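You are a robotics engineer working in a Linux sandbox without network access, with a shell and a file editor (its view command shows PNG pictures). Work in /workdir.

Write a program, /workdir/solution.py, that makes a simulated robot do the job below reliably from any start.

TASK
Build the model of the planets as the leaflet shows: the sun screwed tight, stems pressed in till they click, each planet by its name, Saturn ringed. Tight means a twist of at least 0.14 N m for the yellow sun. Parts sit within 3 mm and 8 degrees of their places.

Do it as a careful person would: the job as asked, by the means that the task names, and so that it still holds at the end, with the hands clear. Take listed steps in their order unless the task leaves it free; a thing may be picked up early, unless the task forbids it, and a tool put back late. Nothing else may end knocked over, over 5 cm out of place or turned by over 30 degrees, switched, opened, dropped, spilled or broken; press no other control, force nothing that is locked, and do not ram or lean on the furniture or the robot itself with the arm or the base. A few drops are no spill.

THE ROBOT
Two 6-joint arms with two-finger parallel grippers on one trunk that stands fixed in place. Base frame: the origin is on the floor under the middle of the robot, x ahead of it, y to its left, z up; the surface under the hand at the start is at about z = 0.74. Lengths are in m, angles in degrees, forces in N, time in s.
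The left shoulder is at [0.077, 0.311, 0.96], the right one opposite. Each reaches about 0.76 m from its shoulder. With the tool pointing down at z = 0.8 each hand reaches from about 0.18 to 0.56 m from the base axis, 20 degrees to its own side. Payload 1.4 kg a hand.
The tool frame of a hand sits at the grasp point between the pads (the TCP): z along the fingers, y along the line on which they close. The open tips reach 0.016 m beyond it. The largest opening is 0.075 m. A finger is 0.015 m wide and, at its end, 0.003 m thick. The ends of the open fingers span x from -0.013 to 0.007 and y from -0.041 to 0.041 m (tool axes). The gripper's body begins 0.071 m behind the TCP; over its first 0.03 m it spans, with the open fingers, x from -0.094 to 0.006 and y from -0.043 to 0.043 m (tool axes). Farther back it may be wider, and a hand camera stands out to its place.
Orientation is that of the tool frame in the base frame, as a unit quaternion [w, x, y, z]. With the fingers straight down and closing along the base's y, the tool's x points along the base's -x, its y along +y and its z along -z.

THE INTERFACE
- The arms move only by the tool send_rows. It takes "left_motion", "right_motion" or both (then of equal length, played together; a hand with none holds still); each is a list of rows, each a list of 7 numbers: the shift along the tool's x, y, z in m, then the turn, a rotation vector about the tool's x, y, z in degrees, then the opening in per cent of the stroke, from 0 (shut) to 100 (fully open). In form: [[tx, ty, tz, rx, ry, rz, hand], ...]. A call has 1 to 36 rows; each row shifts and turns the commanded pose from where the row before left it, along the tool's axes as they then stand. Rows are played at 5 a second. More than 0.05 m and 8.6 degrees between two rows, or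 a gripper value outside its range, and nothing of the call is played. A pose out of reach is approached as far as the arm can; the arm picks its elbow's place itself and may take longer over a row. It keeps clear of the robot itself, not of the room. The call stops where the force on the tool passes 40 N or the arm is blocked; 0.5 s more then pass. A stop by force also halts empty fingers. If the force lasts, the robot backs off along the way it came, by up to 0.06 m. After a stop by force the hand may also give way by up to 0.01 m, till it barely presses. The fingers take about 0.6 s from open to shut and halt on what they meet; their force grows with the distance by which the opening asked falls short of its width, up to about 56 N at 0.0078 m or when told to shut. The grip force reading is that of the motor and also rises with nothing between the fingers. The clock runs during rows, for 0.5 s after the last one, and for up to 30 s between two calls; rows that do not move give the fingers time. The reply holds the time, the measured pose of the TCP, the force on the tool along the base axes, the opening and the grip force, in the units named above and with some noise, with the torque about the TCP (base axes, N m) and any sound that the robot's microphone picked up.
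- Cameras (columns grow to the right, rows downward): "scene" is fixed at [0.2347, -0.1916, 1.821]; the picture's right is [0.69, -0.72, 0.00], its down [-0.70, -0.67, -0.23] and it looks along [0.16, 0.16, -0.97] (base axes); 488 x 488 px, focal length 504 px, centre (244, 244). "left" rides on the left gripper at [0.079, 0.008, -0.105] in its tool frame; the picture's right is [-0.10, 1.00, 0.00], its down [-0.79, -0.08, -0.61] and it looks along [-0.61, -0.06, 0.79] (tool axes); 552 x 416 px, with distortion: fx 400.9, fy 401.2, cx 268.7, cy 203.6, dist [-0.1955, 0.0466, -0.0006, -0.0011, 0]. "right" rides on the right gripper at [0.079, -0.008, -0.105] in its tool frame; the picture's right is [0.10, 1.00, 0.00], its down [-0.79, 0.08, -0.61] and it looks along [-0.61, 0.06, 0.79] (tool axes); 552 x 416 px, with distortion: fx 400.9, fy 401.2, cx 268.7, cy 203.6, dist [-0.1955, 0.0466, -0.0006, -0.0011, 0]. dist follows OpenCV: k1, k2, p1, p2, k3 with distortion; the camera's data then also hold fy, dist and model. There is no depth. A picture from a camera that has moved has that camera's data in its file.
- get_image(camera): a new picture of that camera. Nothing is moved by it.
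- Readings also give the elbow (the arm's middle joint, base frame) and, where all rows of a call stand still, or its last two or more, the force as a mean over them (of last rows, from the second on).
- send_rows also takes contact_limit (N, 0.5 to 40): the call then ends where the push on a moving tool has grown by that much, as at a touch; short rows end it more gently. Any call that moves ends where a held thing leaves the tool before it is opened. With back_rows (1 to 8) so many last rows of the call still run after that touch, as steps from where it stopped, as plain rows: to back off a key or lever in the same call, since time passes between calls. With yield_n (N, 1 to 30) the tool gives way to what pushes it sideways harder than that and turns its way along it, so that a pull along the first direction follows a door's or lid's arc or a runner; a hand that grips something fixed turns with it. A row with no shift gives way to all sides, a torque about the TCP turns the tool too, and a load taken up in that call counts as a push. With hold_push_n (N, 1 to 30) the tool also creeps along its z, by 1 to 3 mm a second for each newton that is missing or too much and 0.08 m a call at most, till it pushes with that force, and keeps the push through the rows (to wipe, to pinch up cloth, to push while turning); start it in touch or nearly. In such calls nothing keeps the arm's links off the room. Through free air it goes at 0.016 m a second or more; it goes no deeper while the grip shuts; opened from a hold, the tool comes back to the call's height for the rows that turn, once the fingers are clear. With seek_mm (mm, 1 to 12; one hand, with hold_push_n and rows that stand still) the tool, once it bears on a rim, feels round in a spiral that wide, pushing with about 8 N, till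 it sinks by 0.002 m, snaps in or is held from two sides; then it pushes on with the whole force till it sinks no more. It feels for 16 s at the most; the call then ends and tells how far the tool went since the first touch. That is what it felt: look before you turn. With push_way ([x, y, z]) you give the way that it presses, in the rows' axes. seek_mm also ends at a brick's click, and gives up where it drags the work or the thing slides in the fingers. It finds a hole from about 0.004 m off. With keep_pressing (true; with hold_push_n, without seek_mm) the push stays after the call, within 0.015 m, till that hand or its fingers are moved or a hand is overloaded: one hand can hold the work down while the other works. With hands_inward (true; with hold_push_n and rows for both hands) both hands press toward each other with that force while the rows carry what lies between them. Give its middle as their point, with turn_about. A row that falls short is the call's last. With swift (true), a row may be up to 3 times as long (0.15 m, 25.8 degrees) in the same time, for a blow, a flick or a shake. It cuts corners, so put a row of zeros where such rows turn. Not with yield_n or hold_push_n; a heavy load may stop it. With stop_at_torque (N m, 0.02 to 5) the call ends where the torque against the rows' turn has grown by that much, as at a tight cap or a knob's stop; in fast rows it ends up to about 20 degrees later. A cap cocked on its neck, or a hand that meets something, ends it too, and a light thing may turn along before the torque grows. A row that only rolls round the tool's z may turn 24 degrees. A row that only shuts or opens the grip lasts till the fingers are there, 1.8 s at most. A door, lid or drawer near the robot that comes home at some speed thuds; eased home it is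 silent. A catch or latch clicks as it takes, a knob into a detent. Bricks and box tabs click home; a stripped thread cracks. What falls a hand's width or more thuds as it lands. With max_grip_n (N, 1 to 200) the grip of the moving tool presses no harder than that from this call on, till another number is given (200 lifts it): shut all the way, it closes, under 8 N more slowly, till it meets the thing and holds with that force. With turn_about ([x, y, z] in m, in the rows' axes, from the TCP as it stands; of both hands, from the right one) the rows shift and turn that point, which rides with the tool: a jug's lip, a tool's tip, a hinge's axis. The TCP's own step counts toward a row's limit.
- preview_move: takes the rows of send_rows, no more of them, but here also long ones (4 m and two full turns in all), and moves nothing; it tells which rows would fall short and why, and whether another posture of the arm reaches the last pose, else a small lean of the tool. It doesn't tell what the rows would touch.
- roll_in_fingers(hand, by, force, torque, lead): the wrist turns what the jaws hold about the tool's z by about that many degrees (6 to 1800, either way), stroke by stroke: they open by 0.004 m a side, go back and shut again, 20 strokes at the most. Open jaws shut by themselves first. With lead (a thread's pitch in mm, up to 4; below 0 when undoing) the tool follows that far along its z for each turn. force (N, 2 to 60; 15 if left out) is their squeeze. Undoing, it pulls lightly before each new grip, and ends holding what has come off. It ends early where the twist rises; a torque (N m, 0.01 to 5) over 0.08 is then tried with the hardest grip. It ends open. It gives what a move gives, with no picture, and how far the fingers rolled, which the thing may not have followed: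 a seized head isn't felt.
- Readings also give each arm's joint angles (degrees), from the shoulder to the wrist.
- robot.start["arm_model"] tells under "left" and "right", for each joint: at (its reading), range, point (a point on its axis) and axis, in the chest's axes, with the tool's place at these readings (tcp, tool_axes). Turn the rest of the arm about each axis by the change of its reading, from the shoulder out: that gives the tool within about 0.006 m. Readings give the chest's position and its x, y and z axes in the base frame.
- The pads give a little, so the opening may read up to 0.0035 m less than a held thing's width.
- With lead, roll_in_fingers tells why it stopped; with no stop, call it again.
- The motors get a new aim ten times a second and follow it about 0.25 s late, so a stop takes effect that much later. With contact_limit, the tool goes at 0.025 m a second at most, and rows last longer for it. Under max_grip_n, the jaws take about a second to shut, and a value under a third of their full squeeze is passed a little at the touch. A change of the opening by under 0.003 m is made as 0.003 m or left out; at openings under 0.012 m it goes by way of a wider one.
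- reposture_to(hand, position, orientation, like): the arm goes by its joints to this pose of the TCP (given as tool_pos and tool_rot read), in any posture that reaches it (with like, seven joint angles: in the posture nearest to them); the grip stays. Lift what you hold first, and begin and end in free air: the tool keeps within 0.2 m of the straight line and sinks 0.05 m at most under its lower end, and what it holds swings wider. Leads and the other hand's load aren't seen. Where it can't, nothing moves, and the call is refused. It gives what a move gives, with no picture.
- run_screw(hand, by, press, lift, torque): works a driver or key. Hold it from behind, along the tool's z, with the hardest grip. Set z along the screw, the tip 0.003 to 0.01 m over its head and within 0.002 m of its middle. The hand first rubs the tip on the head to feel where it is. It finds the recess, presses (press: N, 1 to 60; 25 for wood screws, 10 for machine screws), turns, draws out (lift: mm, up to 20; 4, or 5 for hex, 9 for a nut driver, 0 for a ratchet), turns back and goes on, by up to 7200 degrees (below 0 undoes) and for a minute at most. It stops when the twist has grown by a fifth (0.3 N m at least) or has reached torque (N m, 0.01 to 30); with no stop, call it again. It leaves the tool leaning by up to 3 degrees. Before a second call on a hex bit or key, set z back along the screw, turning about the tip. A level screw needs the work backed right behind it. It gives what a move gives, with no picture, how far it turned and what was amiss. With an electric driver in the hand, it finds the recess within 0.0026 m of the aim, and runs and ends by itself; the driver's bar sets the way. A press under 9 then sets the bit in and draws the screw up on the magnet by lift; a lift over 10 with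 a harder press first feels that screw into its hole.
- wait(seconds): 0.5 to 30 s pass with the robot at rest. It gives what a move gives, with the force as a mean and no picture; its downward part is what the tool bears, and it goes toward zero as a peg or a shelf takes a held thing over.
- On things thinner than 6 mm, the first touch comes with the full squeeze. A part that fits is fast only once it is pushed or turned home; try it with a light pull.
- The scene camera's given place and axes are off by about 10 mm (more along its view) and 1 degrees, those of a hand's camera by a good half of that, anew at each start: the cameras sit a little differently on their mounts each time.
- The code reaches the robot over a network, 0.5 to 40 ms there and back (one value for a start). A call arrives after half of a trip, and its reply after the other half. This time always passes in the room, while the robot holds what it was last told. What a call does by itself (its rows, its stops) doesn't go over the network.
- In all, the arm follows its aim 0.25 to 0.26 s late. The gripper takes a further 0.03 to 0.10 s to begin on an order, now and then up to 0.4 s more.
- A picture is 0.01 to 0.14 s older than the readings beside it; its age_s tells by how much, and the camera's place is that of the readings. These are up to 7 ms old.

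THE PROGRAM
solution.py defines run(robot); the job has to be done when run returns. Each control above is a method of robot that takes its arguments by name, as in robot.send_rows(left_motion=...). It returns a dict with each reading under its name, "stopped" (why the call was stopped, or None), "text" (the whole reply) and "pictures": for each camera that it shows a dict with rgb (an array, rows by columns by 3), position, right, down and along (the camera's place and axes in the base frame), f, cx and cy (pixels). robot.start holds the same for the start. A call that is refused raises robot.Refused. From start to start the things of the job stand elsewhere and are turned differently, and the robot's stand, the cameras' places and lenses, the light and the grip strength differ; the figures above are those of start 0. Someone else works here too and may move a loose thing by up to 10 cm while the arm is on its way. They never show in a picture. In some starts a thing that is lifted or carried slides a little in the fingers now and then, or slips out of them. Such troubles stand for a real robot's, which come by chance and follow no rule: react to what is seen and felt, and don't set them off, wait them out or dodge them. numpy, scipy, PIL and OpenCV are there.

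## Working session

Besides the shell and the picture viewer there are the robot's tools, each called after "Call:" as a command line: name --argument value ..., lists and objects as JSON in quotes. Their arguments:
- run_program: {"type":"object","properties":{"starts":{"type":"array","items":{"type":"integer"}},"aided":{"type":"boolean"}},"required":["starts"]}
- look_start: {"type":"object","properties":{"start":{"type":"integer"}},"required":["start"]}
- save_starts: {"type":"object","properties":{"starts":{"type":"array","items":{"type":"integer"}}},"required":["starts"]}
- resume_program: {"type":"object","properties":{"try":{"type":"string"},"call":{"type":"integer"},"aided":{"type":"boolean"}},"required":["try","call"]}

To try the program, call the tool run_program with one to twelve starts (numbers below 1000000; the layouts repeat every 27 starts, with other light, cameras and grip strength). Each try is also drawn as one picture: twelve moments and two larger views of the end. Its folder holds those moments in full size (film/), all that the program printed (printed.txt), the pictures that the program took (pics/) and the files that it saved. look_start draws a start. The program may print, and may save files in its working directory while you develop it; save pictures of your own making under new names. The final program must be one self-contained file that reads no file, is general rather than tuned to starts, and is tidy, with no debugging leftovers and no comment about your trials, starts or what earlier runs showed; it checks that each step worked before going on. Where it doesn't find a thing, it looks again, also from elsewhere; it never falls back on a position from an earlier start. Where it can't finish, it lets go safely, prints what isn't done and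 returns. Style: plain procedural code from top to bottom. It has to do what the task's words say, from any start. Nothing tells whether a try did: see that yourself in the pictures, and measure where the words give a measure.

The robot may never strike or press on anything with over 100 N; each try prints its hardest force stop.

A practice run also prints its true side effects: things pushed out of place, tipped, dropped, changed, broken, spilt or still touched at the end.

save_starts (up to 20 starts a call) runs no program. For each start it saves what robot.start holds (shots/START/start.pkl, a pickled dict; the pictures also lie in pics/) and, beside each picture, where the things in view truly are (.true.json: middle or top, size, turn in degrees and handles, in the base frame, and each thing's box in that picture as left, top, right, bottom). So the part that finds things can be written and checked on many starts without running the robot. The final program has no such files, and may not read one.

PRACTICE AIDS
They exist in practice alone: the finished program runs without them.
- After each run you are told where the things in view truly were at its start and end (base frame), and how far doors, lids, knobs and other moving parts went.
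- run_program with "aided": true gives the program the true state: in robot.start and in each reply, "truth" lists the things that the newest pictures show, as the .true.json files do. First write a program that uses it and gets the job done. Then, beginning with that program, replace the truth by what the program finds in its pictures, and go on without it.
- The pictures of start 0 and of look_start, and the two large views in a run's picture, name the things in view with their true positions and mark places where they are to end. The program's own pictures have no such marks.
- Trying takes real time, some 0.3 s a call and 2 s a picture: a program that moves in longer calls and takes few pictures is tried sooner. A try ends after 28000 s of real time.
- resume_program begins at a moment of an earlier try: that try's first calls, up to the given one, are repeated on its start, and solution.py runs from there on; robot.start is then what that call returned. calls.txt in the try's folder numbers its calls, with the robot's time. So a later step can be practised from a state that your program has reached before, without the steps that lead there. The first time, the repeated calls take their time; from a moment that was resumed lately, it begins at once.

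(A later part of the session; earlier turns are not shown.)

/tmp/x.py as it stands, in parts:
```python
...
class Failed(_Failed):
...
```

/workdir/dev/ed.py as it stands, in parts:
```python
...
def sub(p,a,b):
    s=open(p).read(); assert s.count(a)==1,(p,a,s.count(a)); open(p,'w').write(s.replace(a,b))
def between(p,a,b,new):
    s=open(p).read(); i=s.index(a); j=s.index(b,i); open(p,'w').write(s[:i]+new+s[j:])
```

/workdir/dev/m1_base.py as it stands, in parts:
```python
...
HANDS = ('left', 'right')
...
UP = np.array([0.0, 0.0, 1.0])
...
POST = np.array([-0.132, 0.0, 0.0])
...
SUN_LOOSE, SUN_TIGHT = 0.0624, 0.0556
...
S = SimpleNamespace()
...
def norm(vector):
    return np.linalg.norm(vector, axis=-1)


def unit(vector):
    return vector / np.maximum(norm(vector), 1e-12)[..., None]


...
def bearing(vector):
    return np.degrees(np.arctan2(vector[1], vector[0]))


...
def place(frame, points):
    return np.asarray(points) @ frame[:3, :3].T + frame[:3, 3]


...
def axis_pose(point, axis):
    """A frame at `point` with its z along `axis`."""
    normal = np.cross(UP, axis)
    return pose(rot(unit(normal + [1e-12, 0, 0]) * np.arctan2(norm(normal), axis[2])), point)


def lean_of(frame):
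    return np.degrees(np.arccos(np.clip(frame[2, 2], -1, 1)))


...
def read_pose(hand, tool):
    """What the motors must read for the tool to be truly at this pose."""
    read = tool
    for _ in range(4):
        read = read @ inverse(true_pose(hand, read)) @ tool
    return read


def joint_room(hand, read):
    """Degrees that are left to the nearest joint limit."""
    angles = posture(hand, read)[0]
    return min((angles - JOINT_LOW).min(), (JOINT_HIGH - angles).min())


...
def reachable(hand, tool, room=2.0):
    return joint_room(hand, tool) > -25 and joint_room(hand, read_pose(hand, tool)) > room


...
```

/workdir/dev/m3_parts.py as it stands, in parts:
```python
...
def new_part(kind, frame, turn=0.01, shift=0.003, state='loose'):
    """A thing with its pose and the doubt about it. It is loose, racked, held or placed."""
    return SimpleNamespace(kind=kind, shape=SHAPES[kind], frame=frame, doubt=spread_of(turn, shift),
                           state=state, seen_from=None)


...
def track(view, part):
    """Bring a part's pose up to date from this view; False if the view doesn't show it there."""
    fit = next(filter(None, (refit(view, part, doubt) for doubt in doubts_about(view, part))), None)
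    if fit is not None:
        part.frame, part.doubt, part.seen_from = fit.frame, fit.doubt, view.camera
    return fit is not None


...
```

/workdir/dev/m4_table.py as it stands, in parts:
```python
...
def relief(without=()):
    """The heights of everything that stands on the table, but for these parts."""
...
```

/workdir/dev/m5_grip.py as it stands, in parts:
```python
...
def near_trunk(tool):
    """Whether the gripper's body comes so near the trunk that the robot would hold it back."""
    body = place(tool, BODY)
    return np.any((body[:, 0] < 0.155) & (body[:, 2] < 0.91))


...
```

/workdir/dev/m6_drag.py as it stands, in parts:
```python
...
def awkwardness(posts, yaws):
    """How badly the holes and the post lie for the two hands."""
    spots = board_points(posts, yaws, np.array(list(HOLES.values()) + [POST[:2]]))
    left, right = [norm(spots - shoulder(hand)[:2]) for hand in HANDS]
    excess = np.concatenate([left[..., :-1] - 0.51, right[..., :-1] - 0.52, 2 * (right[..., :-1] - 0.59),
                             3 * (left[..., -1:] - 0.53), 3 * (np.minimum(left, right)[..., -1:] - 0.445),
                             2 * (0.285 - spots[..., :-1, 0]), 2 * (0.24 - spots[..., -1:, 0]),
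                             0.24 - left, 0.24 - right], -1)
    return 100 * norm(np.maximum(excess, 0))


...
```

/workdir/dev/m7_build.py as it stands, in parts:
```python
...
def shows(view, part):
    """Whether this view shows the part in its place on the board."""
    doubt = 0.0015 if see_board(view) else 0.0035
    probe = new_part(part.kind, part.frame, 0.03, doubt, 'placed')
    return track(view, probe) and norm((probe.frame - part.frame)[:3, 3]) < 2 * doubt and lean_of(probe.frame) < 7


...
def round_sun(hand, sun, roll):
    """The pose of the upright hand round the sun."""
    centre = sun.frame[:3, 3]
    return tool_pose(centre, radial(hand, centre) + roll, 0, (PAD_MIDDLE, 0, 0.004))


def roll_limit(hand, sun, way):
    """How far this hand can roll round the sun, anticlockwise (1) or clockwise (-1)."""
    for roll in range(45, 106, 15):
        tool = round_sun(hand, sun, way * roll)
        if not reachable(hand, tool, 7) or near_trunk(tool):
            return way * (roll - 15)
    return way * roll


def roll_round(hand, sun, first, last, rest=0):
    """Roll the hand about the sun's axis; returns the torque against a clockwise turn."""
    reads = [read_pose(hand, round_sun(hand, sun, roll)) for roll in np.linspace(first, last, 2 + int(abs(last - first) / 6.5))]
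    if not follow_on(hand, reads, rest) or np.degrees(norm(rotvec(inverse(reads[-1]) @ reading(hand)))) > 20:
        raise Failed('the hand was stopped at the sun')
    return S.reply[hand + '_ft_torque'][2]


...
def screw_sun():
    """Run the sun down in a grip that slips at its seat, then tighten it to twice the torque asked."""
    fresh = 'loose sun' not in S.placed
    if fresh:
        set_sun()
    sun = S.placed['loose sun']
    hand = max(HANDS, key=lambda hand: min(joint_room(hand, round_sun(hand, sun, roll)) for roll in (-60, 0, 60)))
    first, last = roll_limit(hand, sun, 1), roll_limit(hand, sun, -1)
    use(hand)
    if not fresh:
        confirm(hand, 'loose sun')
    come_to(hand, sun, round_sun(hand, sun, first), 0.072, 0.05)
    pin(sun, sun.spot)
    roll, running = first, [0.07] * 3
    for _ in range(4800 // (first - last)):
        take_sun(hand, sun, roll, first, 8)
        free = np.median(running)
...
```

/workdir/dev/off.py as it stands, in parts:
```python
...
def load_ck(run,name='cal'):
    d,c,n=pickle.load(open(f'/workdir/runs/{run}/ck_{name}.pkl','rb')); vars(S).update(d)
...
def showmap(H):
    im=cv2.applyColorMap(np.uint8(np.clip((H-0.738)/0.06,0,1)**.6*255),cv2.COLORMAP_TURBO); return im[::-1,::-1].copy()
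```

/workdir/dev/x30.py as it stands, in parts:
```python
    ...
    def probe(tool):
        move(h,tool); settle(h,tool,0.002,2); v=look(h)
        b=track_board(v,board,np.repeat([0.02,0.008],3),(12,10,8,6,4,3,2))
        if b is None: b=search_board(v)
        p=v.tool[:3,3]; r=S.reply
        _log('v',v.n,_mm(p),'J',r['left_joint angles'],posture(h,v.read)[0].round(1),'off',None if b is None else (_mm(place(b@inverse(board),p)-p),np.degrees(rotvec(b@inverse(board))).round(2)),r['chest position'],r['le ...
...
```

```bash
cd /workdir/dev; grep -n "^def " m2_board.py; sed -n '/^def viewpoint/,/^def calibrate/p' m2_board.py | head -120; grep -n -i "slid\|slip" /workdir/runs/*/log.txt | cut -c1-200 | head -30
```

```text
3:def look(hand):
21:def aim(view):
27:def project(view, points, camera=None):
37:def rays_of(view, pixels):
43:def tinted(view, tint):
48:def learn_cast(hand, views):
55:def in_picture(view, pixels, border=4):
59:def sample(image, pixels):
67:def viewpoint(target, heading, tilt, distance):
73:def outline_pixels(view, points, tangents):
80:def profiles(image, pixels, normals, reach):
88:def crossing(view, pixels, normals):
95:def best_peaks(response, allowed, offsets, reach, least):
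106:def fit_outline(view, outline, detect, spread, reaches, blur=0.0):
124:def match_patterns(view, camera, images, patterns, middle, reach, yaws, cell):
146:def hole(name):
150:def board_lines(eye):
172:def track_board(view, guess, spread, reaches=(8, 6, 4, 3, 2)):
206:def board_pattern(cell):
221:def match_board(view, camera, middle, reach, yaws, cell):
231:def search_board(view, calibrated=True):
249:def flattened(board):
253:def pin(part, spot):
260:def set_board(board, camera):
268:def see_board(view):
282:def views_of(hand, target, shots):
298:def find_board(hand):
310:def fingertip(view, side):
314:def fingertip_pixels(views):
335:def fit_errors():
366:def sight_board(view):
385:def calibrate(hand):
def viewpoint(target, heading, tilt, distance):
    """The tool pose from which the camera sees `target` this far away, just off the fingertips."""
    ahead = np.array([0.079, 0, -0.105]) + distance * unit(np.array([-0.5, 0, 0.866]))
    return tool_pose(np.asarray(target), heading, tilt, ahead)


def outline_pixels(view, points, tangents):
    """Pixels of an anticlockwise outline, with its outward normals in the picture."""
    pixels = project(view, points)
    along = unit(project(view, points + 1e-4 * tangents) - pixels)
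    return pixels, np.stack([-along[..., 1], along[..., 0]], -1)


def profiles(image, pixels, normals, reach):
    """The image along each normal, in half pixels, averaged over three lines."""
    offsets = np.arange(-reach - 5, reach + 5.1, 0.5)
    lines = pixels[:, None] + normals[:, None] * offsets[:, None]
    sideways = (normals[:, ::-1] * [1, -1])[:, None]
    return sum(sample(image, lines + k * sideways) for k in (-1, 0, 1)) / 3, offsets


def crossing(view, pixels, normals):
    """From -1 to 1: how clearly an edge crosses each normal squarely."""
    xx, xy, yy = np.moveaxis(sample(view.grain, pixels), -1, 0)
    x, y = np.moveaxis(normals, -1, 0)
    return (2 * (xx * x * x + 2 * xy * x * y + yy * y * y) - xx - yy) / (xx + yy + 0.012)


def best_peaks(response, allowed, offsets, reach, least):
    """Offset of the best peak on each profile, and whether there is one."""
    before, after = np.roll(response, 1, 1), np.roll(response, -1, 1)
    peak = allowed & (response >= before) & (response > after) & (response > least)
    peak &= np.abs(offsets) <= reach
    worth = peak * np.sqrt(np.abs(response)) * np.exp(-0.5 * (offsets / reach) ** 2)
    at = np.arange(len(response)), worth.argmax(1)
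    bend = np.minimum(before[at] + after[at] - 2 * response[at], -1e-6)
    return offsets[at[1]] + 0.25 * np.clip((before[at] - after[at]) / bend, -2, 2), peak[at]


def fit_outline(view, outline, detect, spread, reaches, blur=0.0):
    """Draw a model's outline onto the edges in the picture. Returns the model's
    unknowns, their covariance and, for each outline point, whether it lies on an edge."""
    x = np.zeros(len(spread))
    for reach in reaches:
        pixels, normals = outline_pixels(view, *outline(x))
        offsets, found = detect(x, pixels, normals, reach)
        found &= in_picture(view, pixels)
        edges = pixels + normals * offsets[:, None]

        def misses(x):
            return ((project(view, outline(x)[0]) - edges) * normals).sum(1)[found] / (0.7 + 0.7 * blur)
        x, miss, covariance = solve(misses, x, spread, reach / 3.5, 2)
    agrees = found.copy()
    agrees[found] = np.abs(miss) < 1.3
    return x, covariance, agrees


def match_patterns(view, camera, images, patterns, middle, reach, yaws, cell):
    """Score, place and yaw of the best match of these flat patterns within `reach` of `middle`."""
    size, margin = len(patterns[0]), round(reach / cell)
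    steps = (np.arange(size + 2 * margin) - size // 2 - margin) * cell
    x, y = np.meshgrid(steps, steps)
    pixels = project(view, middle + np.stack([x, y, 0 * x], -1), camera)
    maps = [sample(np.float32(image), pixels) * in_picture(view, pixels, 0) for image in images]
    matches = []
    for yaw in yaws:
        turn = cv2.getRotationMatrix2D((size // 2, size // 2), -float(yaw), 1)
        scores = sum(cv2.matchTemplate(image, cv2.warpAffine(pattern, turn, (size, size)), cv2.TM_CCORR)
                     for image, pattern in zip(maps, patterns))
        _, score, _, at = cv2.minMaxLoc(scores)
        matches.append((score, *(middle[:2] + (np.array(at) - margin) * cell), yaw))
    return max(matches)


# ------------------------------------------------------------------ the board

ORBIT, RIM, FAR_EDGE, NEAR_EDGE = range(4)


def hole(name):
    return np.r_[HOLES[name], 0.0]


def board_lines(eye):
    """Points, tangents and kinds of the board's orbits, free rims and edges."""
    parts = []
    for name in HOLES:
        radius = norm(hole(name) - POST)
        y = np.linspace(-0.063, 0.063, 36)
        y = y[(np.abs(y - 0.0255) > 0.006) & (y > -0.053) & (np.abs(y - hole(name)[1]) > 0.008)]
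        angles = np.degrees(np.arcsin(y / radius))
        parts.append((POST + radius * level(angles), level(angles + 90), ORBIT))
        if name + ' stem' not in S.placed:
            angles = np.arange(15, 360, 30)
            parts.append((hole(name) + HOLE_RIM * level(angles), level(angles + 90), RIM))
    for side in range(4):
        out, along = level(90 * side), level(90 * side + 90)
        distance, half = BOARD_HALF[side % 2], BOARD_HALF[1 - side % 2]
        steps = np.arange(0.008 - half, half - 0.004, 0.008)[:, None]
        parts.append((distance * out + steps * along, along + 0 * steps,
                      NEAR_EDGE if eye @ out > distance else FAR_EDGE))
    return (np.vstack([part[0] for part in parts]), np.vstack([part[1] for part in parts]),
            np.concatenate([np.full(len(part[0]), part[2]) for part in parts]))


def track_board(view, guess, spread, reaches=(8, 6, 4, 3, 2)):
    """The board's pose as this view shows it, from a near guess; None if it doesn't fit."""
    points, tangents, kinds = board_lines(place(inverse(guess), view.camera[:3, 3]))
    kind = kinds[:, None]

    def moved(x):
        return shifted(turned(guess, x[:3], view.tool[:3, 3]), x[3:])

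    def outline(x):
        frame = moved(x)
        return place(frame, points), tangents @ frame[:3, :3].T

    def detect(x, pixels, normals, reach):
        bright, offsets = profiles(view.bright, pixels, normals, reach)
        blue = profiles(view.blue, pixels, normals, reach)[0]
/workdir/runs/051_start179/log.txt:1:[32 c16] {'at': [-38.97, 4.53, 0.0, 92.93, 82.98, 90.76, -38.94], 'range': [[-148.0, 173.0], [-88.0, 118.0], [0.0, 0.0], [2.0, 175.0], [-88.0, 88.0], [2.0, 178.0],
```

```bash
cd /workdir; cat dev/lg.sh dev/fl.sh dev/sum.sh; grep -n "FAILED\|DONE\|GAVE\|TOOK\|left the tool" runs/052_start175/log.txt | cut -c1-260
```

```text
#!/bin/bash
# lg.sh run t0 t1 [width]: log lines between two sim times
awk -v a=$2 -v b=$3 '{ if (match($0,/^\[[0-9]+/)) t=substr($0,2,RLENGTH-1)+0; if (t>=a && t<=b) print }' /workdir/runs/$1/log.txt | grep -v -E 'nudge|^checkpoint' | sed -e "s/{'max_grip_n': \([0-9]*\)} stop: None/grip\1/" -e 's/ \[\]$//' -e "s/\['hardest press.*//" -e 's/ lead \[.*//' | cut -c1-${4:-170}
#!/bin/bash
# fl.sh run [before] [pattern] [width]: lines before each failure
grep -v -E "nudge|^checkp" /workdir/runs/$1/log.txt | grep -B${2:-3} "FAILED.*$3" | sed -e "s/{'max_grip_n': \([0-9]*\)} stop: None/grip\1/" -e 's/  */ /g' -e 's/ \[\]$//' | cut -c1-${4:-150}
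#!/bin/bash
# sum.sh runprefix: setbacks and slow steps
for r in /workdir/runs/$1*; do echo "== $(basename $r) $(tail -1 $r/printed.txt)"; grep -E "FAILED|GAVE UP|DONE|stop: [^N]|Setback: [^t]" $r/log.txt | awk '{ if ($3=="DONE") { if (($5>75 && $4!~/stock|sun|near/) || $5>400) print $1,$4,$5 } else print }' | cut -c1-${2:-150}; done
2:[167 c87] DONE take_stock 167 s, wall 309
22:[229 c136] DONE bring_board_near 62 s, wall 365
29:[246 c152] TOOK sun left tilt30 room31
127:[590 c387] DONE screw_sun 361 s, wall 677
134:[604 c397] TOOK long left tilt15 room59
138:[610 c401] l {} stop: stopped in row 8 (left hand): the held thing left the tool; the commanded pose is now the measured one F [-0.4, -0.4, 0.6] gap 0.0 tool [315.7 58.7 868.4] tilt15.6 cmd-read [0. 0. 0.] ['stopped in row 8 (left hand):the held thing left
139:[610 c401] FAILED the left arm did not get through: stopped in row 8 (left hand): the held thing left the tool; the commanded pose is now the measured one travel<travel<bring<fetch<set_stem
148:[631 c420] TOOK long left tilt15 room54
288:[727 c541] FAILED the left arm did not get through: stopped in row 7 (left hand): the force on the tool passed its limit at 40 N (the readings are from after the stop); the commanded pose is now the measured one travel<travel<bring<insert<insert
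289:[728 c543] FAILED there is no free hole in the racks empty_rack_hole<set_aside<free_hands<persist<persist
299:[856 c615] TOOK long left tilt15 room48
409:[946 c711] FAILED the stem for Venus did not click set_stem<traced<persist<persist<run
753:[1159 c992] FAILED the long part did not go into its place insert<insert<put_in_rack<set_aside<free_hands
762:[1187 c1015] TOOK long left tilt15 room39
766:[1197 c1021] FAILED the left arm did not get through: out of reach travel<travel<bring<fetch<set_stem
767:[1201 c1023] FAILED there is no free hole in the racks empty_rack_hole<set_aside<free_hands<persist<persist
798:[1367 c1109] TOOK long left tilt0 room53
813:[1396 c1123] FAILED the loose stem is not where it was examine<take_lying<stand_up<fetch<set_stem
837:[1434 c1142] FAILED the loose stem cannot be taken where it lies lay_out<take_lying<stand_up<fetch<set_stem
840:[1626 c1248] FAILED the long part was not found search<take_stock<take_stock<persist<persist
852:[1656 c1268] TOOK long left tilt-36 room36
887:[1700 c1306] TOOK long left tilt15 room60
1419:[2033 c1750] FAILED the long part did not go into its place insert<insert<set_stem<traced<persist
1749:[2246 c2019] FAILED the long part did not go into its place insert<insert<put_in_rack<set_aside<free_hands
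1779:[2314 c2062] TOOK long left tilt0 room53
1811:[2383 c2097] TOOK long left tilt-32 room29
1871:[2440 c2147] FAILED the long part is not where it was come_to<take<take<fetch<set_stem
1872:[2440 c2147] GAVE UP set_stem_Venus 1850 s, wall 4292
1876:[2446 c2153] DONE free_hands 6 s, wall 4298
1880:[2450 c2156] FAILED the long part is not where it was come_to<take<take<fetch<set_stem
```

```bash
cd /workdir/dev; sed -n '/^def flattened/,/^def fingertip(/p' m2_board.py; sed -n 1,66p m2_board.py
```

```text
def flattened(board):
    return flat_pose(*board[:2, 3], bearing(board[:3, 0]))


def pin(part, spot):
    """Note that this part stands on the board at this spot of the board's frame."""
    part.state, part.spot, part.seen_from = 'placed', spot, S.board_seen_from
    part.frame, part.doubt = axis_pose(place(S.board, spot), UP), spread_of(0.004, 0.0005)
    return part


def set_board(board, camera):
    """Note the board's pose as this camera saw it, and with it that of all that is built on it."""
    S.board, S.board_seen_from = board, camera
    for part in S.parts:
        if part.state == 'placed':
            pin(part, part.spot)


def see_board(view):
    """Bring the board's pose up to date from this view; False if it doesn't show it."""
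    spread = np.array([0.006, 0.006, 0.01, 0.003, 0.003, 0.002])
    board = track_board(view, flattened(S.board), spread)
    if board is None:
        yaws = bearing(S.board[:3, 0]) + np.arange(-3, 3.1, 1.5)
        board = track_board(view, flat_pose(*match_board(view, view.camera, S.board[:3, 3], 0.024, yaws, 0.002)), spread)
    if board is None:
        board = search_board(view)
    if board is not None:
        set_board(board, view.camera)
    return board is not None


def views_of(hand, target, shots):
    """Views of a place from those headings, tilts and distances that are in reach."""
    lowest = max([0.865] + [part.frame[2, 3] + part.shape.top + 0.04 for part in S.parts if part.state != 'held'])
    lowest += 0.06 * (S.held[hand] is not None)
    for roll, tilt, distance in shots:
        heading = radial(hand, target) + roll
        for closer, steeper in product(np.arange(0, 0.2, 0.02), (0, 10, 20, 28)):
            tool = viewpoint(target - closer * level(heading - roll), heading, tilt - steeper, distance)
            tool = shifted(tool, max(lowest - tool[2, 3], 0) * UP)
            if (reachable(hand, tool, 4) and not stretch(hand, read_pose(hand, tool))
                    and place(tool, [0.089, 0, -0.119])[0] > 0.17):
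                travel(hand, tool, min(tool[2, 3], max(lowest, TRAVEL_HEIGHT)))
                yield look(hand)
                break


def find_board(hand):
    """Look over the board again, from farther off and from several places if need be."""
    here = S.board[:3, 3]
    for target in [here] + [here + 0.12 * level(angle) for angle in (0, 90, 270, 180)]:
        for view in views_of(hand, target, [(0, 0, 0.3), (40, 5, 0.32)]):
            if see_board(view):
                return view
    raise Failed('the board was not found')


# ---------------------------------------------------------------- calibration

def fingertip(view, side):
# ------------------------------------------------------------------- pictures

def look(hand):
    """A new picture with its lens, and the camera's and the tool's true poses."""
    picture = S.robot.get_image(camera=hand)['pictures'][hand]
    rgb = cv2.GaussianBlur(picture['rgb'].astype(np.float32), (0, 0), 0.6)
    view = SimpleNamespace(
        hand=hand, rgb=rgb, root=np.sqrt(rgb + 10), read=reading(hand), gap=gap_now(hand),
        focal=np.array([picture['f'], picture.get('fy', picture['f'])]),
        centre=np.array([picture['cx'], picture['cy']]) - 0.5,
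        dist=np.array(picture.get('dist', np.zeros(5)), float),
        tints=cv2.blur(np.log((rgb[..., ::2] + 10) / (rgb[..., 1:2] + 10)), (3, 3)),
        bright=rgb @ np.float32([0.3, 0.5, 0.2]),
        blue=(rgb[..., 2] - rgb[..., 0]) / (rgb[..., 2] + rgb[..., 0] + 20))
    across, down = cv2.Sobel(view.root, -1, 1, 0) / 8, cv2.Sobel(view.root, -1, 0, 1) / 8
    view.grain = cv2.GaussianBlur(np.dstack([(across * across).sum(2), (across * down).sum(2),
                                             (down * down).sum(2)]), (0, 0), 1.3)
    return aim(view)


def aim(view):
    view.tool = true_pose(view.hand, view.read)
    view.camera = view.tool @ camera_mount(view.hand, S.errors[view.hand])
    return view


def project(view, points, camera=None):
    local = place(inverse(view.camera if camera is None else camera), points)
    x, y = np.moveaxis(np.clip(local[..., :2] / np.maximum(local[..., 2:], 1e-4), -3, 3), -1, 0)
    k1, k2, p1, p2, k3 = view.dist
    r2 = x * x + y * y
    gain = 1 + r2 * (k1 + r2 * (k2 + r2 * k3))
    return np.stack([x * gain + 2 * p1 * x * y + p2 * (r2 + 2 * x * x),
                     y * gain + 2 * p2 * x * y + p1 * (r2 + 2 * y * y)], -1) * view.focal + view.centre


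def rays_of(view, pixels):
    """The directions in which these pixels look."""
    flat = cv2.undistortPoints(((pixels - view.centre) / view.focal)[:, None], np.eye(3), view.dist)[:, 0]
    return np.c_[flat, np.ones(len(flat))] @ view.camera[:3, :3].T


def tinted(view, tint):
    """Where the picture has this tint."""
    return norm((view.tints - np.float32(S.cast[view.hand] + tint[:2])) / np.float32(tint[2:])) < 1


def learn_cast(hand, views):
    """The table's tint in this hand's camera: the commonest of the warm ones."""
    tints = np.vstack([view.tints[::4, ::4].reshape(-1, 2) for view in views])
    cast = np.median(tints[tints[:, 0] - tints[:, 1] > 0.2], 0)
    S.cast[hand] = np.median(tints[norm(tints - cast) < 0.1], 0)


def in_picture(view, pixels, border=4):
    return np.all((pixels > border) & (pixels < np.array(view.bright.shape[::-1]) - 1 - border), -1)


def sample(image, pixels):
    grid = np.float32(pixels).reshape(-1, 2)
    count = len(grid)
    grid = np.pad(grid, ((0, 256 - count % 256), (0, 0))).reshape(-1, 256, 2)
    values = cv2.remap(image, grid, None, cv2.INTER_LINEAR, borderMode=cv2.BORDER_REPLICATE)
    return values.reshape((-1,) + image.shape[2:])[:count].reshape(pixels.shape[:-1] + image.shape[2:])
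```

```bash
cd /workdir; grep -n "FAILED\|DONE\|GAVE\|DRAG\|\] board" runs/052_start181/log.txt | cut -c1-200 | head -32; ls runs/052_start181 | grep -v "^v" | tr '\n' ' '; cat dev/off.py dev/pl.py; df -h /workdir | tail -1
```

```text
1:[182 c88] board [485.1 118.8 762. ] -175.7 parts post[617 129 762] long[440 383 787] long[485 380 787] long[531 379 787] long[576 377 787] short[482 310 772] short[526 309 773] short[572 306 772] su
2:[182 c88] DONE take_stock 182 s, wall 231
9:[207 c106] DRAG [-31.8 31.8] got [-30.3 35.2] turn plan 6.6 got 7.8 awk 42.7
15:[232 c128] DRAG [-83.1 -34.4] got [-75.7 -33.3] turn plan -3.4 got -1.8 awk 17.2
16:[232 c128] DONE bring_board_near 50 s, wall 280
61:[311 c196] FAILED the hand was stopped at the sun roll_round<turn_sun<turn_sun<screw_sun<traced
74:[352 c224] FAILED the hand was stopped at the sun roll_round<take_sun<screw_sun<traced<persist
77:[481 c286] board [379.9 107.5 761.7] -169.7 parts post[510 131 762] sun[510 131 823] long[440 383 787] long[485 381 787] long[531 379 787] long[576 377 787] short[482 310 772] short[527 308 772] sh
124:[754 c455] DONE screw_sun 521 s, wall 753
164:[798 c496] DONE set_stem_Venus 45 s, wall 813
205:[842 c537] DONE set_stem_Mars 44 s, wall 864
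245:[889 c580] DONE set_stem_Saturn 47 s, wall 926
287:[936 c623] DONE set_stem_Neptune 48 s, wall 1000
328:[980 c663] DONE set_stem_Mercury 44 s, wall 1065
370:[1023 c706] DONE set_stem_Earth 42 s, wall 1127
408:[1064 c744] DONE set_stem_Jupiter 42 s, wall 1188
527:[1239 c867] DONE set_stem_Uranus 175 s, wall 1401
564:[1287 c905] DONE set_planet_Venus 48 s, wall 1475
610:[1336 c953] DONE set_planet_Mars 49 s, wall 1571
655:[1384 c999] DONE set_planet_Saturn 48 s, wall 1645
695:[1437 c1043] DONE set_planet_Neptune 53 s, wall 1737
734:[1486 c1080] DONE set_ring 48 s, wall 1828
777:[1547 c1131] DONE set_planet_Mercury 61 s, wall 1936
814:[1624 c1182] DONE set_planet_Earth 76 s, wall 2067
820:[1645 c1203] FAILED the fingers did not get down to the Jupiter part take<take<fetch<set_planet<traced
866:[1703 c1255] DONE set_planet_Jupiter 79 s, wall 2178
903:[1746 c1292] DONE set_planet_Uranus 44 s, wall 2253
948:[1808 c1319] DONE inspect 62 s, wall 2308
952:[1820 c1326] DONE leave_table 12 s, wall 2317
calls.txt ck_bring_board_near.pkl ck_inspect.pkl ck_leave_table.pkl ck_screw_sun.pkl ck_set_planet_Earth.pkl ck_set_planet_Jupiter.pkl ck_set_planet_Mars.pkl ck_set_planet_Mercury.pkl ck_set_planet_Neptune.pkl ck_set_planet_Saturn.pkl ck_set_planet_Uranus.pkl ck_set_planet_Venus.pkl ck_set_ring.pkl ck_set_stem_Earth.pkl ck_set_stem_Jupiter.pkl ck_set_stem_Mars.pkl ck_set_stem_Mercury.pkl ck_set_stem_Neptune.pkl ck_set_stem_Saturn.pkl ck_set_stem_Uranus.pkl ck_set_stem_Venus.pkl ck_take_stock.pkl film film.png log.txt pics printed.txt solution.py # offline helper: exec all modules, load views
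import glob,pickle,json,os,sys,time
for f in sorted(glob.glob('/workdir/dev/m[1-9]*.py')): exec(compile(open(f).read(),f,'exec'))
np.set_printoptions(precision=4,suppress=True,linewidth=200)
class _Fake:
    def get_image(s,camera): return {'pictures':{camera:s.p}}
def load_ck(run,name='cal'):
    d,c,n=pickle.load(open(f'/workdir/runs/{run}/ck_{name}.pkl','rb')); vars(S).update(d)
def load(run,n,reaim=True):
    d=pickle.load(open(f'/workdir/runs/{run}/v{n:03d}.pkl','rb'))
    S.robot=_Fake(); S.robot.p=dict(rgb=d['rgb8'],f=d['focal'][0],fy=d['focal'][1],cx=d['centre'][0]+.5,cy=d['centre'][1]+.5,dist=d['dist'])
    h=d['hand']; old=getattr(S,'reply',None)
    v=rotvec(d['read'][:3,:3]) if np.trace(d['read'][:3,:3])>-0.99 else cv2.Rodrigues(d['read'][:3,:3])[0].ravel(); a=norm(v)
    S.reply={h+'_tool_rot':[np.cos(a/2),*(np.sin(a/2)*v/a)],h+'_tool_pos':d['read'][:3,3],h+'_finger_gap':d['gap']}
    view=look(h); view.read=d['read']
    if reaim: aim(view)
    else: view.tool,view.camera=d['tool'],d['camera']
    view.d=d; view.n=n
    return view
def count(run): return len(glob.glob(f'/workdir/runs/{run}/v*.pkl'))
def canvas(view,z=2): return cv2.resize(view.d['rgb8'][...,::-1].copy(),None,fx=z,fy=z,interpolation=cv2.INTER_CUBIC)
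def dots(im,view,pts,col=(0,0,255),z=2,r=1):
    for p in project(view,np.asarray(pts).reshape(-1,3)): cv2.circle(im,tuple(int(v) for v in ((p+.5)*z-.5)*16),r*12,col,-1,cv2.LINE_AA,4)
def sheet(ims,cols,path='/workdir/tmp/a.png',flip=True):
    ims=[i[::-1,::-1] if flip else i for i in ims]
    while len(ims)%cols: ims.append(np.zeros_like(ims[0]))
    cv2.imwrite(path,np.vstack([np.hstack(ims[i:i+cols]) for i in range(0,len(ims),cols)]))
def truth(start):
    th={}
    for f in glob.glob(f'/workdir/shots/{start%27}/pics/*.true.json'):
        for t in json.load(open(f))['things']: th[(t['name'],tuple(t['centre']))]=t
    return list(th.values())
RUNS=['009_start3','009_start14','010_start5','010_start16','010_start20','010_start26','010_start13']

def load_old(run):
    "checkpoints made with the older gauge: lift by 4 mm; returns all views"
    load_ck(run)
    for h in HANDS: S.errors[h][8]+=0.004
    S.board=flattened(S.board); S.cast={}; S.parts=[]; S.tray=None
    S.bare,S.low=np.zeros(GRID.shape[:2],bool),np.zeros(GRID.shape[:2],bool)
    vs=[load(run,n) for n in range(1,count(run)+1)]
    for h in HANDS: learn_cast(h,[v for v in vs if v.hand==h][1:9])
    return vs
def showmap(H):
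    im=cv2.applyColorMap(np.uint8(np.clip((H-0.738)/0.06,0,1)**.6*255),cv2.COLORMAP_TURBO); return im[::-1,::-1].copy()
# planned take poses at ck_bring_board_near: tilt/roll/elbow(read at grasp)
exec(open('/workdir/dev/off.py').read())
for run in sys.argv[1:]:
    run=os.path.basename(run)
    if not os.path.exists(f'/workdir/runs/{run}/ck_bring_board_near.pkl'): continue
    o=[]
    for ck,k in (('bring_board_near','sun'),('set_planet_Neptune','ring'),('set_planet_Mars','Saturn'),('set_planet_Earth','Jupiter')):
        try: load_ck(run,ck)
        except FileNotFoundError: continue
        if not hasattr(S,'seen'): S.seen=S.bare|True
        p=[q for q in S.parts if q.kind==k][0]; seat=place(S.board,POST+SUN_LOOSE*UP if k=='sun' else hole('Jupiter')+0.05*UP if k=='Jupiter' else hole('Saturn')+0.077*UP)
        t0=time.time()
        h,t=plan_transfer(p,seat,[q for q in S.parts if norm((q.frame[:3,3]-seat)[:2])<0.01][-1])
        o.append(f"{k} t{tilt_of(t):.0f} r{wrap(heading_of(t)-radial(h,t[:3,3])):.0f} e{posture(h,read_pose(h,t))[0][2]:.0f} w{clearances(t,gaps_for(p),room_maps(p))[1]*1e3:.0f}")
    print(run[4:],' | '.join(o),round(time.time()-t0,1))
/dev/vda        252G   22G   60G  27% /
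```

```bash
cd /workdir; cat > /tmp/t1.py <<'E'
exec(open('/workdir/dev/off.py').read())
rows=[]
for f in sorted(glob.glob('/workdir/runs/0[45]*/ck_bring_board_near.pkl')):
    run=f.split('/')[-2]
    if int(run[:3])<43: continue
    load_ck(run,'bring_board_near')
    post=place(S.board,POST); yaw=bearing(S.board[:3,0])
    sun=new_part('sun',axis_pose(post+SUN_LOOSE*UP,UP))
    rooms={h:[round(joint_room(h,read_pose(h,round_sun(h,sun,r)))) for r in (-105,-60,0,60,105)] for h in HANDS}
    h=max(HANDS,key=lambda h:min(rooms[h][1:4]))
    rows.append((int(run.split('start')[1])%27,run,(post[:2]*1e3).round(),round(yaw),round(float(awkwardness(post[:2],np.array(yaw))),1),h,rooms[h]))
for r in sorted(rows,key=lambda r:r[0]): print(*r)
load_ck('052_start181','bring_board_near')
im=showmap(relief()); cv2.imwrite('/workdir/tmp/a.png',cv2.resize(im,None,fx=1.3,fy=1.3))
E
python3 /tmp/t1.py
```

```text
0 044_start135 [493. 145.] -144 8.0 left [17, 23, 18, 24, 19]
1 049_start163 [ 351. -146.] 97 3.0 right [22, 42, 40, 42, 18]
2 044_start137 [247. -62.] 20 5.5 right [24, 46, 45, 46, 18]
3 049_start165 [277. 182.] -50 3.0 left [24, 45, 45, 45, 21]
4 044_start139 [272. 165.] -50 2.6 left [21, 46, 48, 46, 24]
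5 043_start113 [292. 231.] -66 5.3 left [26, 44, 49, 44, 19]
5 044_start140 [297. 231.] -67 5.3 left [26, 45, 50, 45, 19]
6 049_start168 [272. 150.] -44 2.9 left [26, 48, 47, 48, 18]
7 049_start169 [297. 205.] -61 3.9 left [21, 47, 50, 48, 23]
8 049_start170 [247.  -4.] 4 7.1 right [18, 44, 42, 44, 21]
9 049_start171 [484. 155.] -137 6.2 left [20, 30, 25, 30, 16]
10 043_start118 [259. -45.] 42 9.6 right [20, 44, 42, 44, 20]
10 044_start145 [255. -50.] 43 8.7 right [20, 44, 42, 44, 20]
11 050_start173 [477.  99.] -138 6.6 left [17, 22, 15, 22, 19]
12 043_start120 [470. -54.] 142 15.6 right [20, 18, 8, 18, 15]
12 044_start147 [470. -54.] 141 15.5 right [20, 18, 7, 18, 15]
13 050_start175 [237.  32.] -8 5.7 left [18, 45, 43, 45, 22]
13 052_start175 [236.  17.] -6 5.7 left [18, 44, 42, 44, 22]
14 050_start176 [242.  15.] 21 12.9 left [17, 44, 42, 44, 23]
15 050_start177 [495. 135.] -159 12.9 left [14, 17, 11, 17, 22]
15 052_start177 [496. 161.] -153 11.5 left [14, 19, 14, 19, 22]
16 043_start124 [446. -48.] 127 9.8 right [16, 19, 13, 19, 20]
17 050_start179 [483. 152.] -135 5.5 left [17, 27, 22, 27, 19]
17 052_start179 [475. 146.] -133 4.2 left [17, 28, 24, 28, 19]
18 050_start180 [306. 193.] -71 1.7 left [20, 46, 45, 46, 24]
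19 052_start181 [511. 131.] -170 17.2 left [17, 13, -6, 13, 19]
20 043_start128 [ 264. -139.] 37 3.2 right [23, 48, 47, 48, 21]
21 052_start183 [ 387. -123.] 106 3.2 right [19, 40, 38, 40, 20]
22 052_start184 [ 284. -103.] 74 5.6 right [25, 48, 47, 48, 17]
26 043_start134 [393.  -6.] 115 14.6 right [20, 26, 22, 26, 16]
```

View /workdir/tmp/a.png

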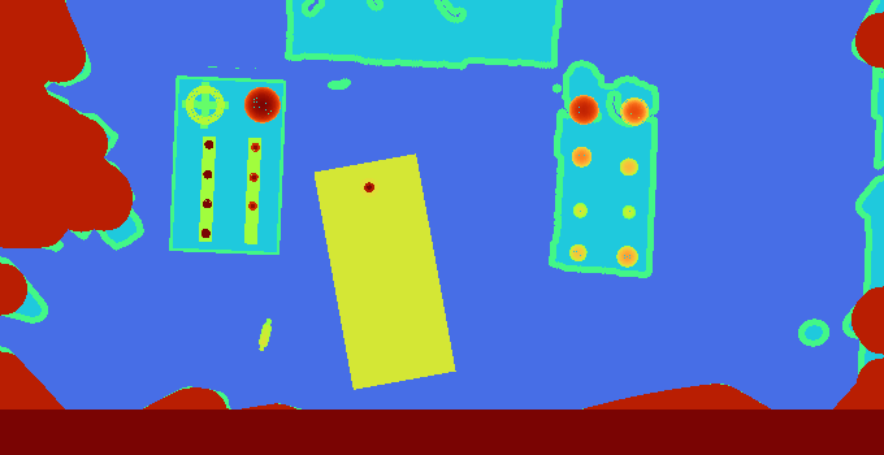

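```bash
cd /workdir/dev; cat > /tmp/e1.py <<'E'
exec(open('/workdir/dev/ed.py').read())
sub('m6_drag.py','''    excess = np.concatenate([left[..., :-1] - 0.51, right[..., :-1] - 0.52, 2 * (right[..., :-1] - 0.59),
                             3 * (left[..., -1:] - 0.53), 3 * (np.minimum(left, right)[..., -1:] - 0.445),
''','''    nearer = np.minimum(left, right)[..., -1:]
    excess = np.concatenate([left[..., :-1] - 0.51, right[..., :-1] - 0.52, 2 * (right[..., :-1] - 0.59),
                             3 * (left[..., -1:] - 0.53), 3 * (nearer - 0.445), 12 * (nearer - 0.463),
''')
between('m7_build.py','def roll_limit','def roll_round','''def free_rolls(hand, sun):
    """The rolls of the longest clockwise stroke that this hand can make round the sun."""
    rolls = np.arange(105, -106, -15)
    tools = [round_sun(hand, sun, roll) for roll in rolls]
    strokes, count = ndimage.label([reachable(hand, tool, 6) and not near_trunk(tool) for tool in tools])
    return max((rolls[strokes == stroke] for stroke in range(1, count + 1)), key=len, default=[])


''')
sub('m7_build.py','''    first, last = roll_limit(hand, sun, 1), roll_limit(hand, sun, -1)
''','''    rolls = free_rolls(hand, sun)
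    if len(rolls) < 5:
        raise Failed('the sun lies out of reach')
    first, last = rolls[0], rolls[-1]
''')
sub('m7_build.py','''    """Whether this view shows the part in its place on the board."""''','''    """Whether this view, which tells distances less well than directions, shows the part in its place."""''')
sub('m7_build.py','''    return track(view, probe) and norm((probe.frame - part.frame)[:3, 3]) < 2 * doubt and lean_of(probe.frame) < 7
''','''    if not track(view, probe):
        return False
    off, ray = (probe.frame - part.frame)[:3, 3], unit((part.frame - view.camera)[:3, 3])
    return norm(off - 0.65 * (off @ ray) * ray) < 2 * doubt and lean_of(probe.frame) < 7
''')
E
cat ed.py; python3 /tmp/e1.py; grep -n "def free_rolls" -A10 m7_build.py; /workdir/dev/lg.sh 052_start181 1625 1662 220
```

```text
import os; os.chdir('/workdir/dev')
def sub(p,a,b):
    s=open(p).read(); assert s.count(a)==1,(p,a,s.count(a)); open(p,'w').write(s.replace(a,b))
def between(p,a,b,new):
    s=open(p).read(); i=s.index(a); j=s.index(b,i); open(p,'w').write(s[:i]+new+s[j:])
94:def free_rolls(hand, sun):
95-    """The rolls of the longest clockwise stroke that this hand can make round the sun."""
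96-    rolls = np.arange(105, -106, -15)
97-    tools = [round_sun(hand, sun, roll) for roll in rolls]
98-    strokes, count = ndimage.label([reachable(hand, tool, 6) and not near_trunk(tool) for tool in tools])
99-    return max((rolls[strokes == stroke] for stroke in range(1, count + 1)), key=len, default=[])
100-
101-
102-def roll_round(hand, sun, first, last, rest=0):
103-    """Roll the hand about the sun's axis; returns the torque against a clockwise turn."""
104-    reads = [read_pose(hand, round_sun(hand, sun, roll)) for roll in np.linspace(first, last, 2 + int(abs(last - first) / 6.5))]
[1629 c1183] travel r [ 628.1 -198.3 824.2] head10 tilt30 room32
[1629 c1184] v306 Jupiter/loose ok q0.94 s1.00 at[ 635.1 -200.2 770.8] d[-0.2 -3.2 1.5] lean0.0 intool[22.5 -3.6 48.5]
[1633 c1189] v307 Jupiter/loose ok q0.98 s1.00 at[ 634.4 -199.8 770.8] d[ 0.4 0.6 -0.3] lean0.0 intool[ 6.5 0.5 20.5]
[1638 c1194] r grip200 F [-2.5, -1.4, -0.3] gap 0.0493 tool [ 627.7 -200.6 785.7] tilt29.9 cmd-read [-0.5 2.1 -5. ]
[1645 c1203] FAILED the fingers did not get down to the Jupiter part take<take<fetch<set_planet<traced
[1647 c1205] l grip200 F [-0.2, -1.2, -0.6] gap 0.0749 tool [269.8 460.1 952.7] tilt5.5 cmd-read [-0.2 0.3 -1.4]
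[1650 c1208] r grip200 F [-2.6, -0.3, -0.9] gap 0.0616 tool [ 632.2 -201.  787.1] tilt30.6 cmd-read [ 0.1 0.4 -1.6]
[1658 c1213] travel r [ 623.5 -199.5 823.2] head10 tilt30 room37
[1658 c1214] v309 Jupiter/loose ok q0.98 s1.00 at[ 632.2 -198.  770.7] d[-2.7 0.  1.9] lean0.0 intool[18.3 0.6 51.6]
[1661 c1217] v310 Jupiter/loose ok q0.98 s1.00 at[ 632.9 -198.4 771.8] d[-1. -0.6 -0.7] lean0.0 intool[ 6.9 -0.1 20.9]
```

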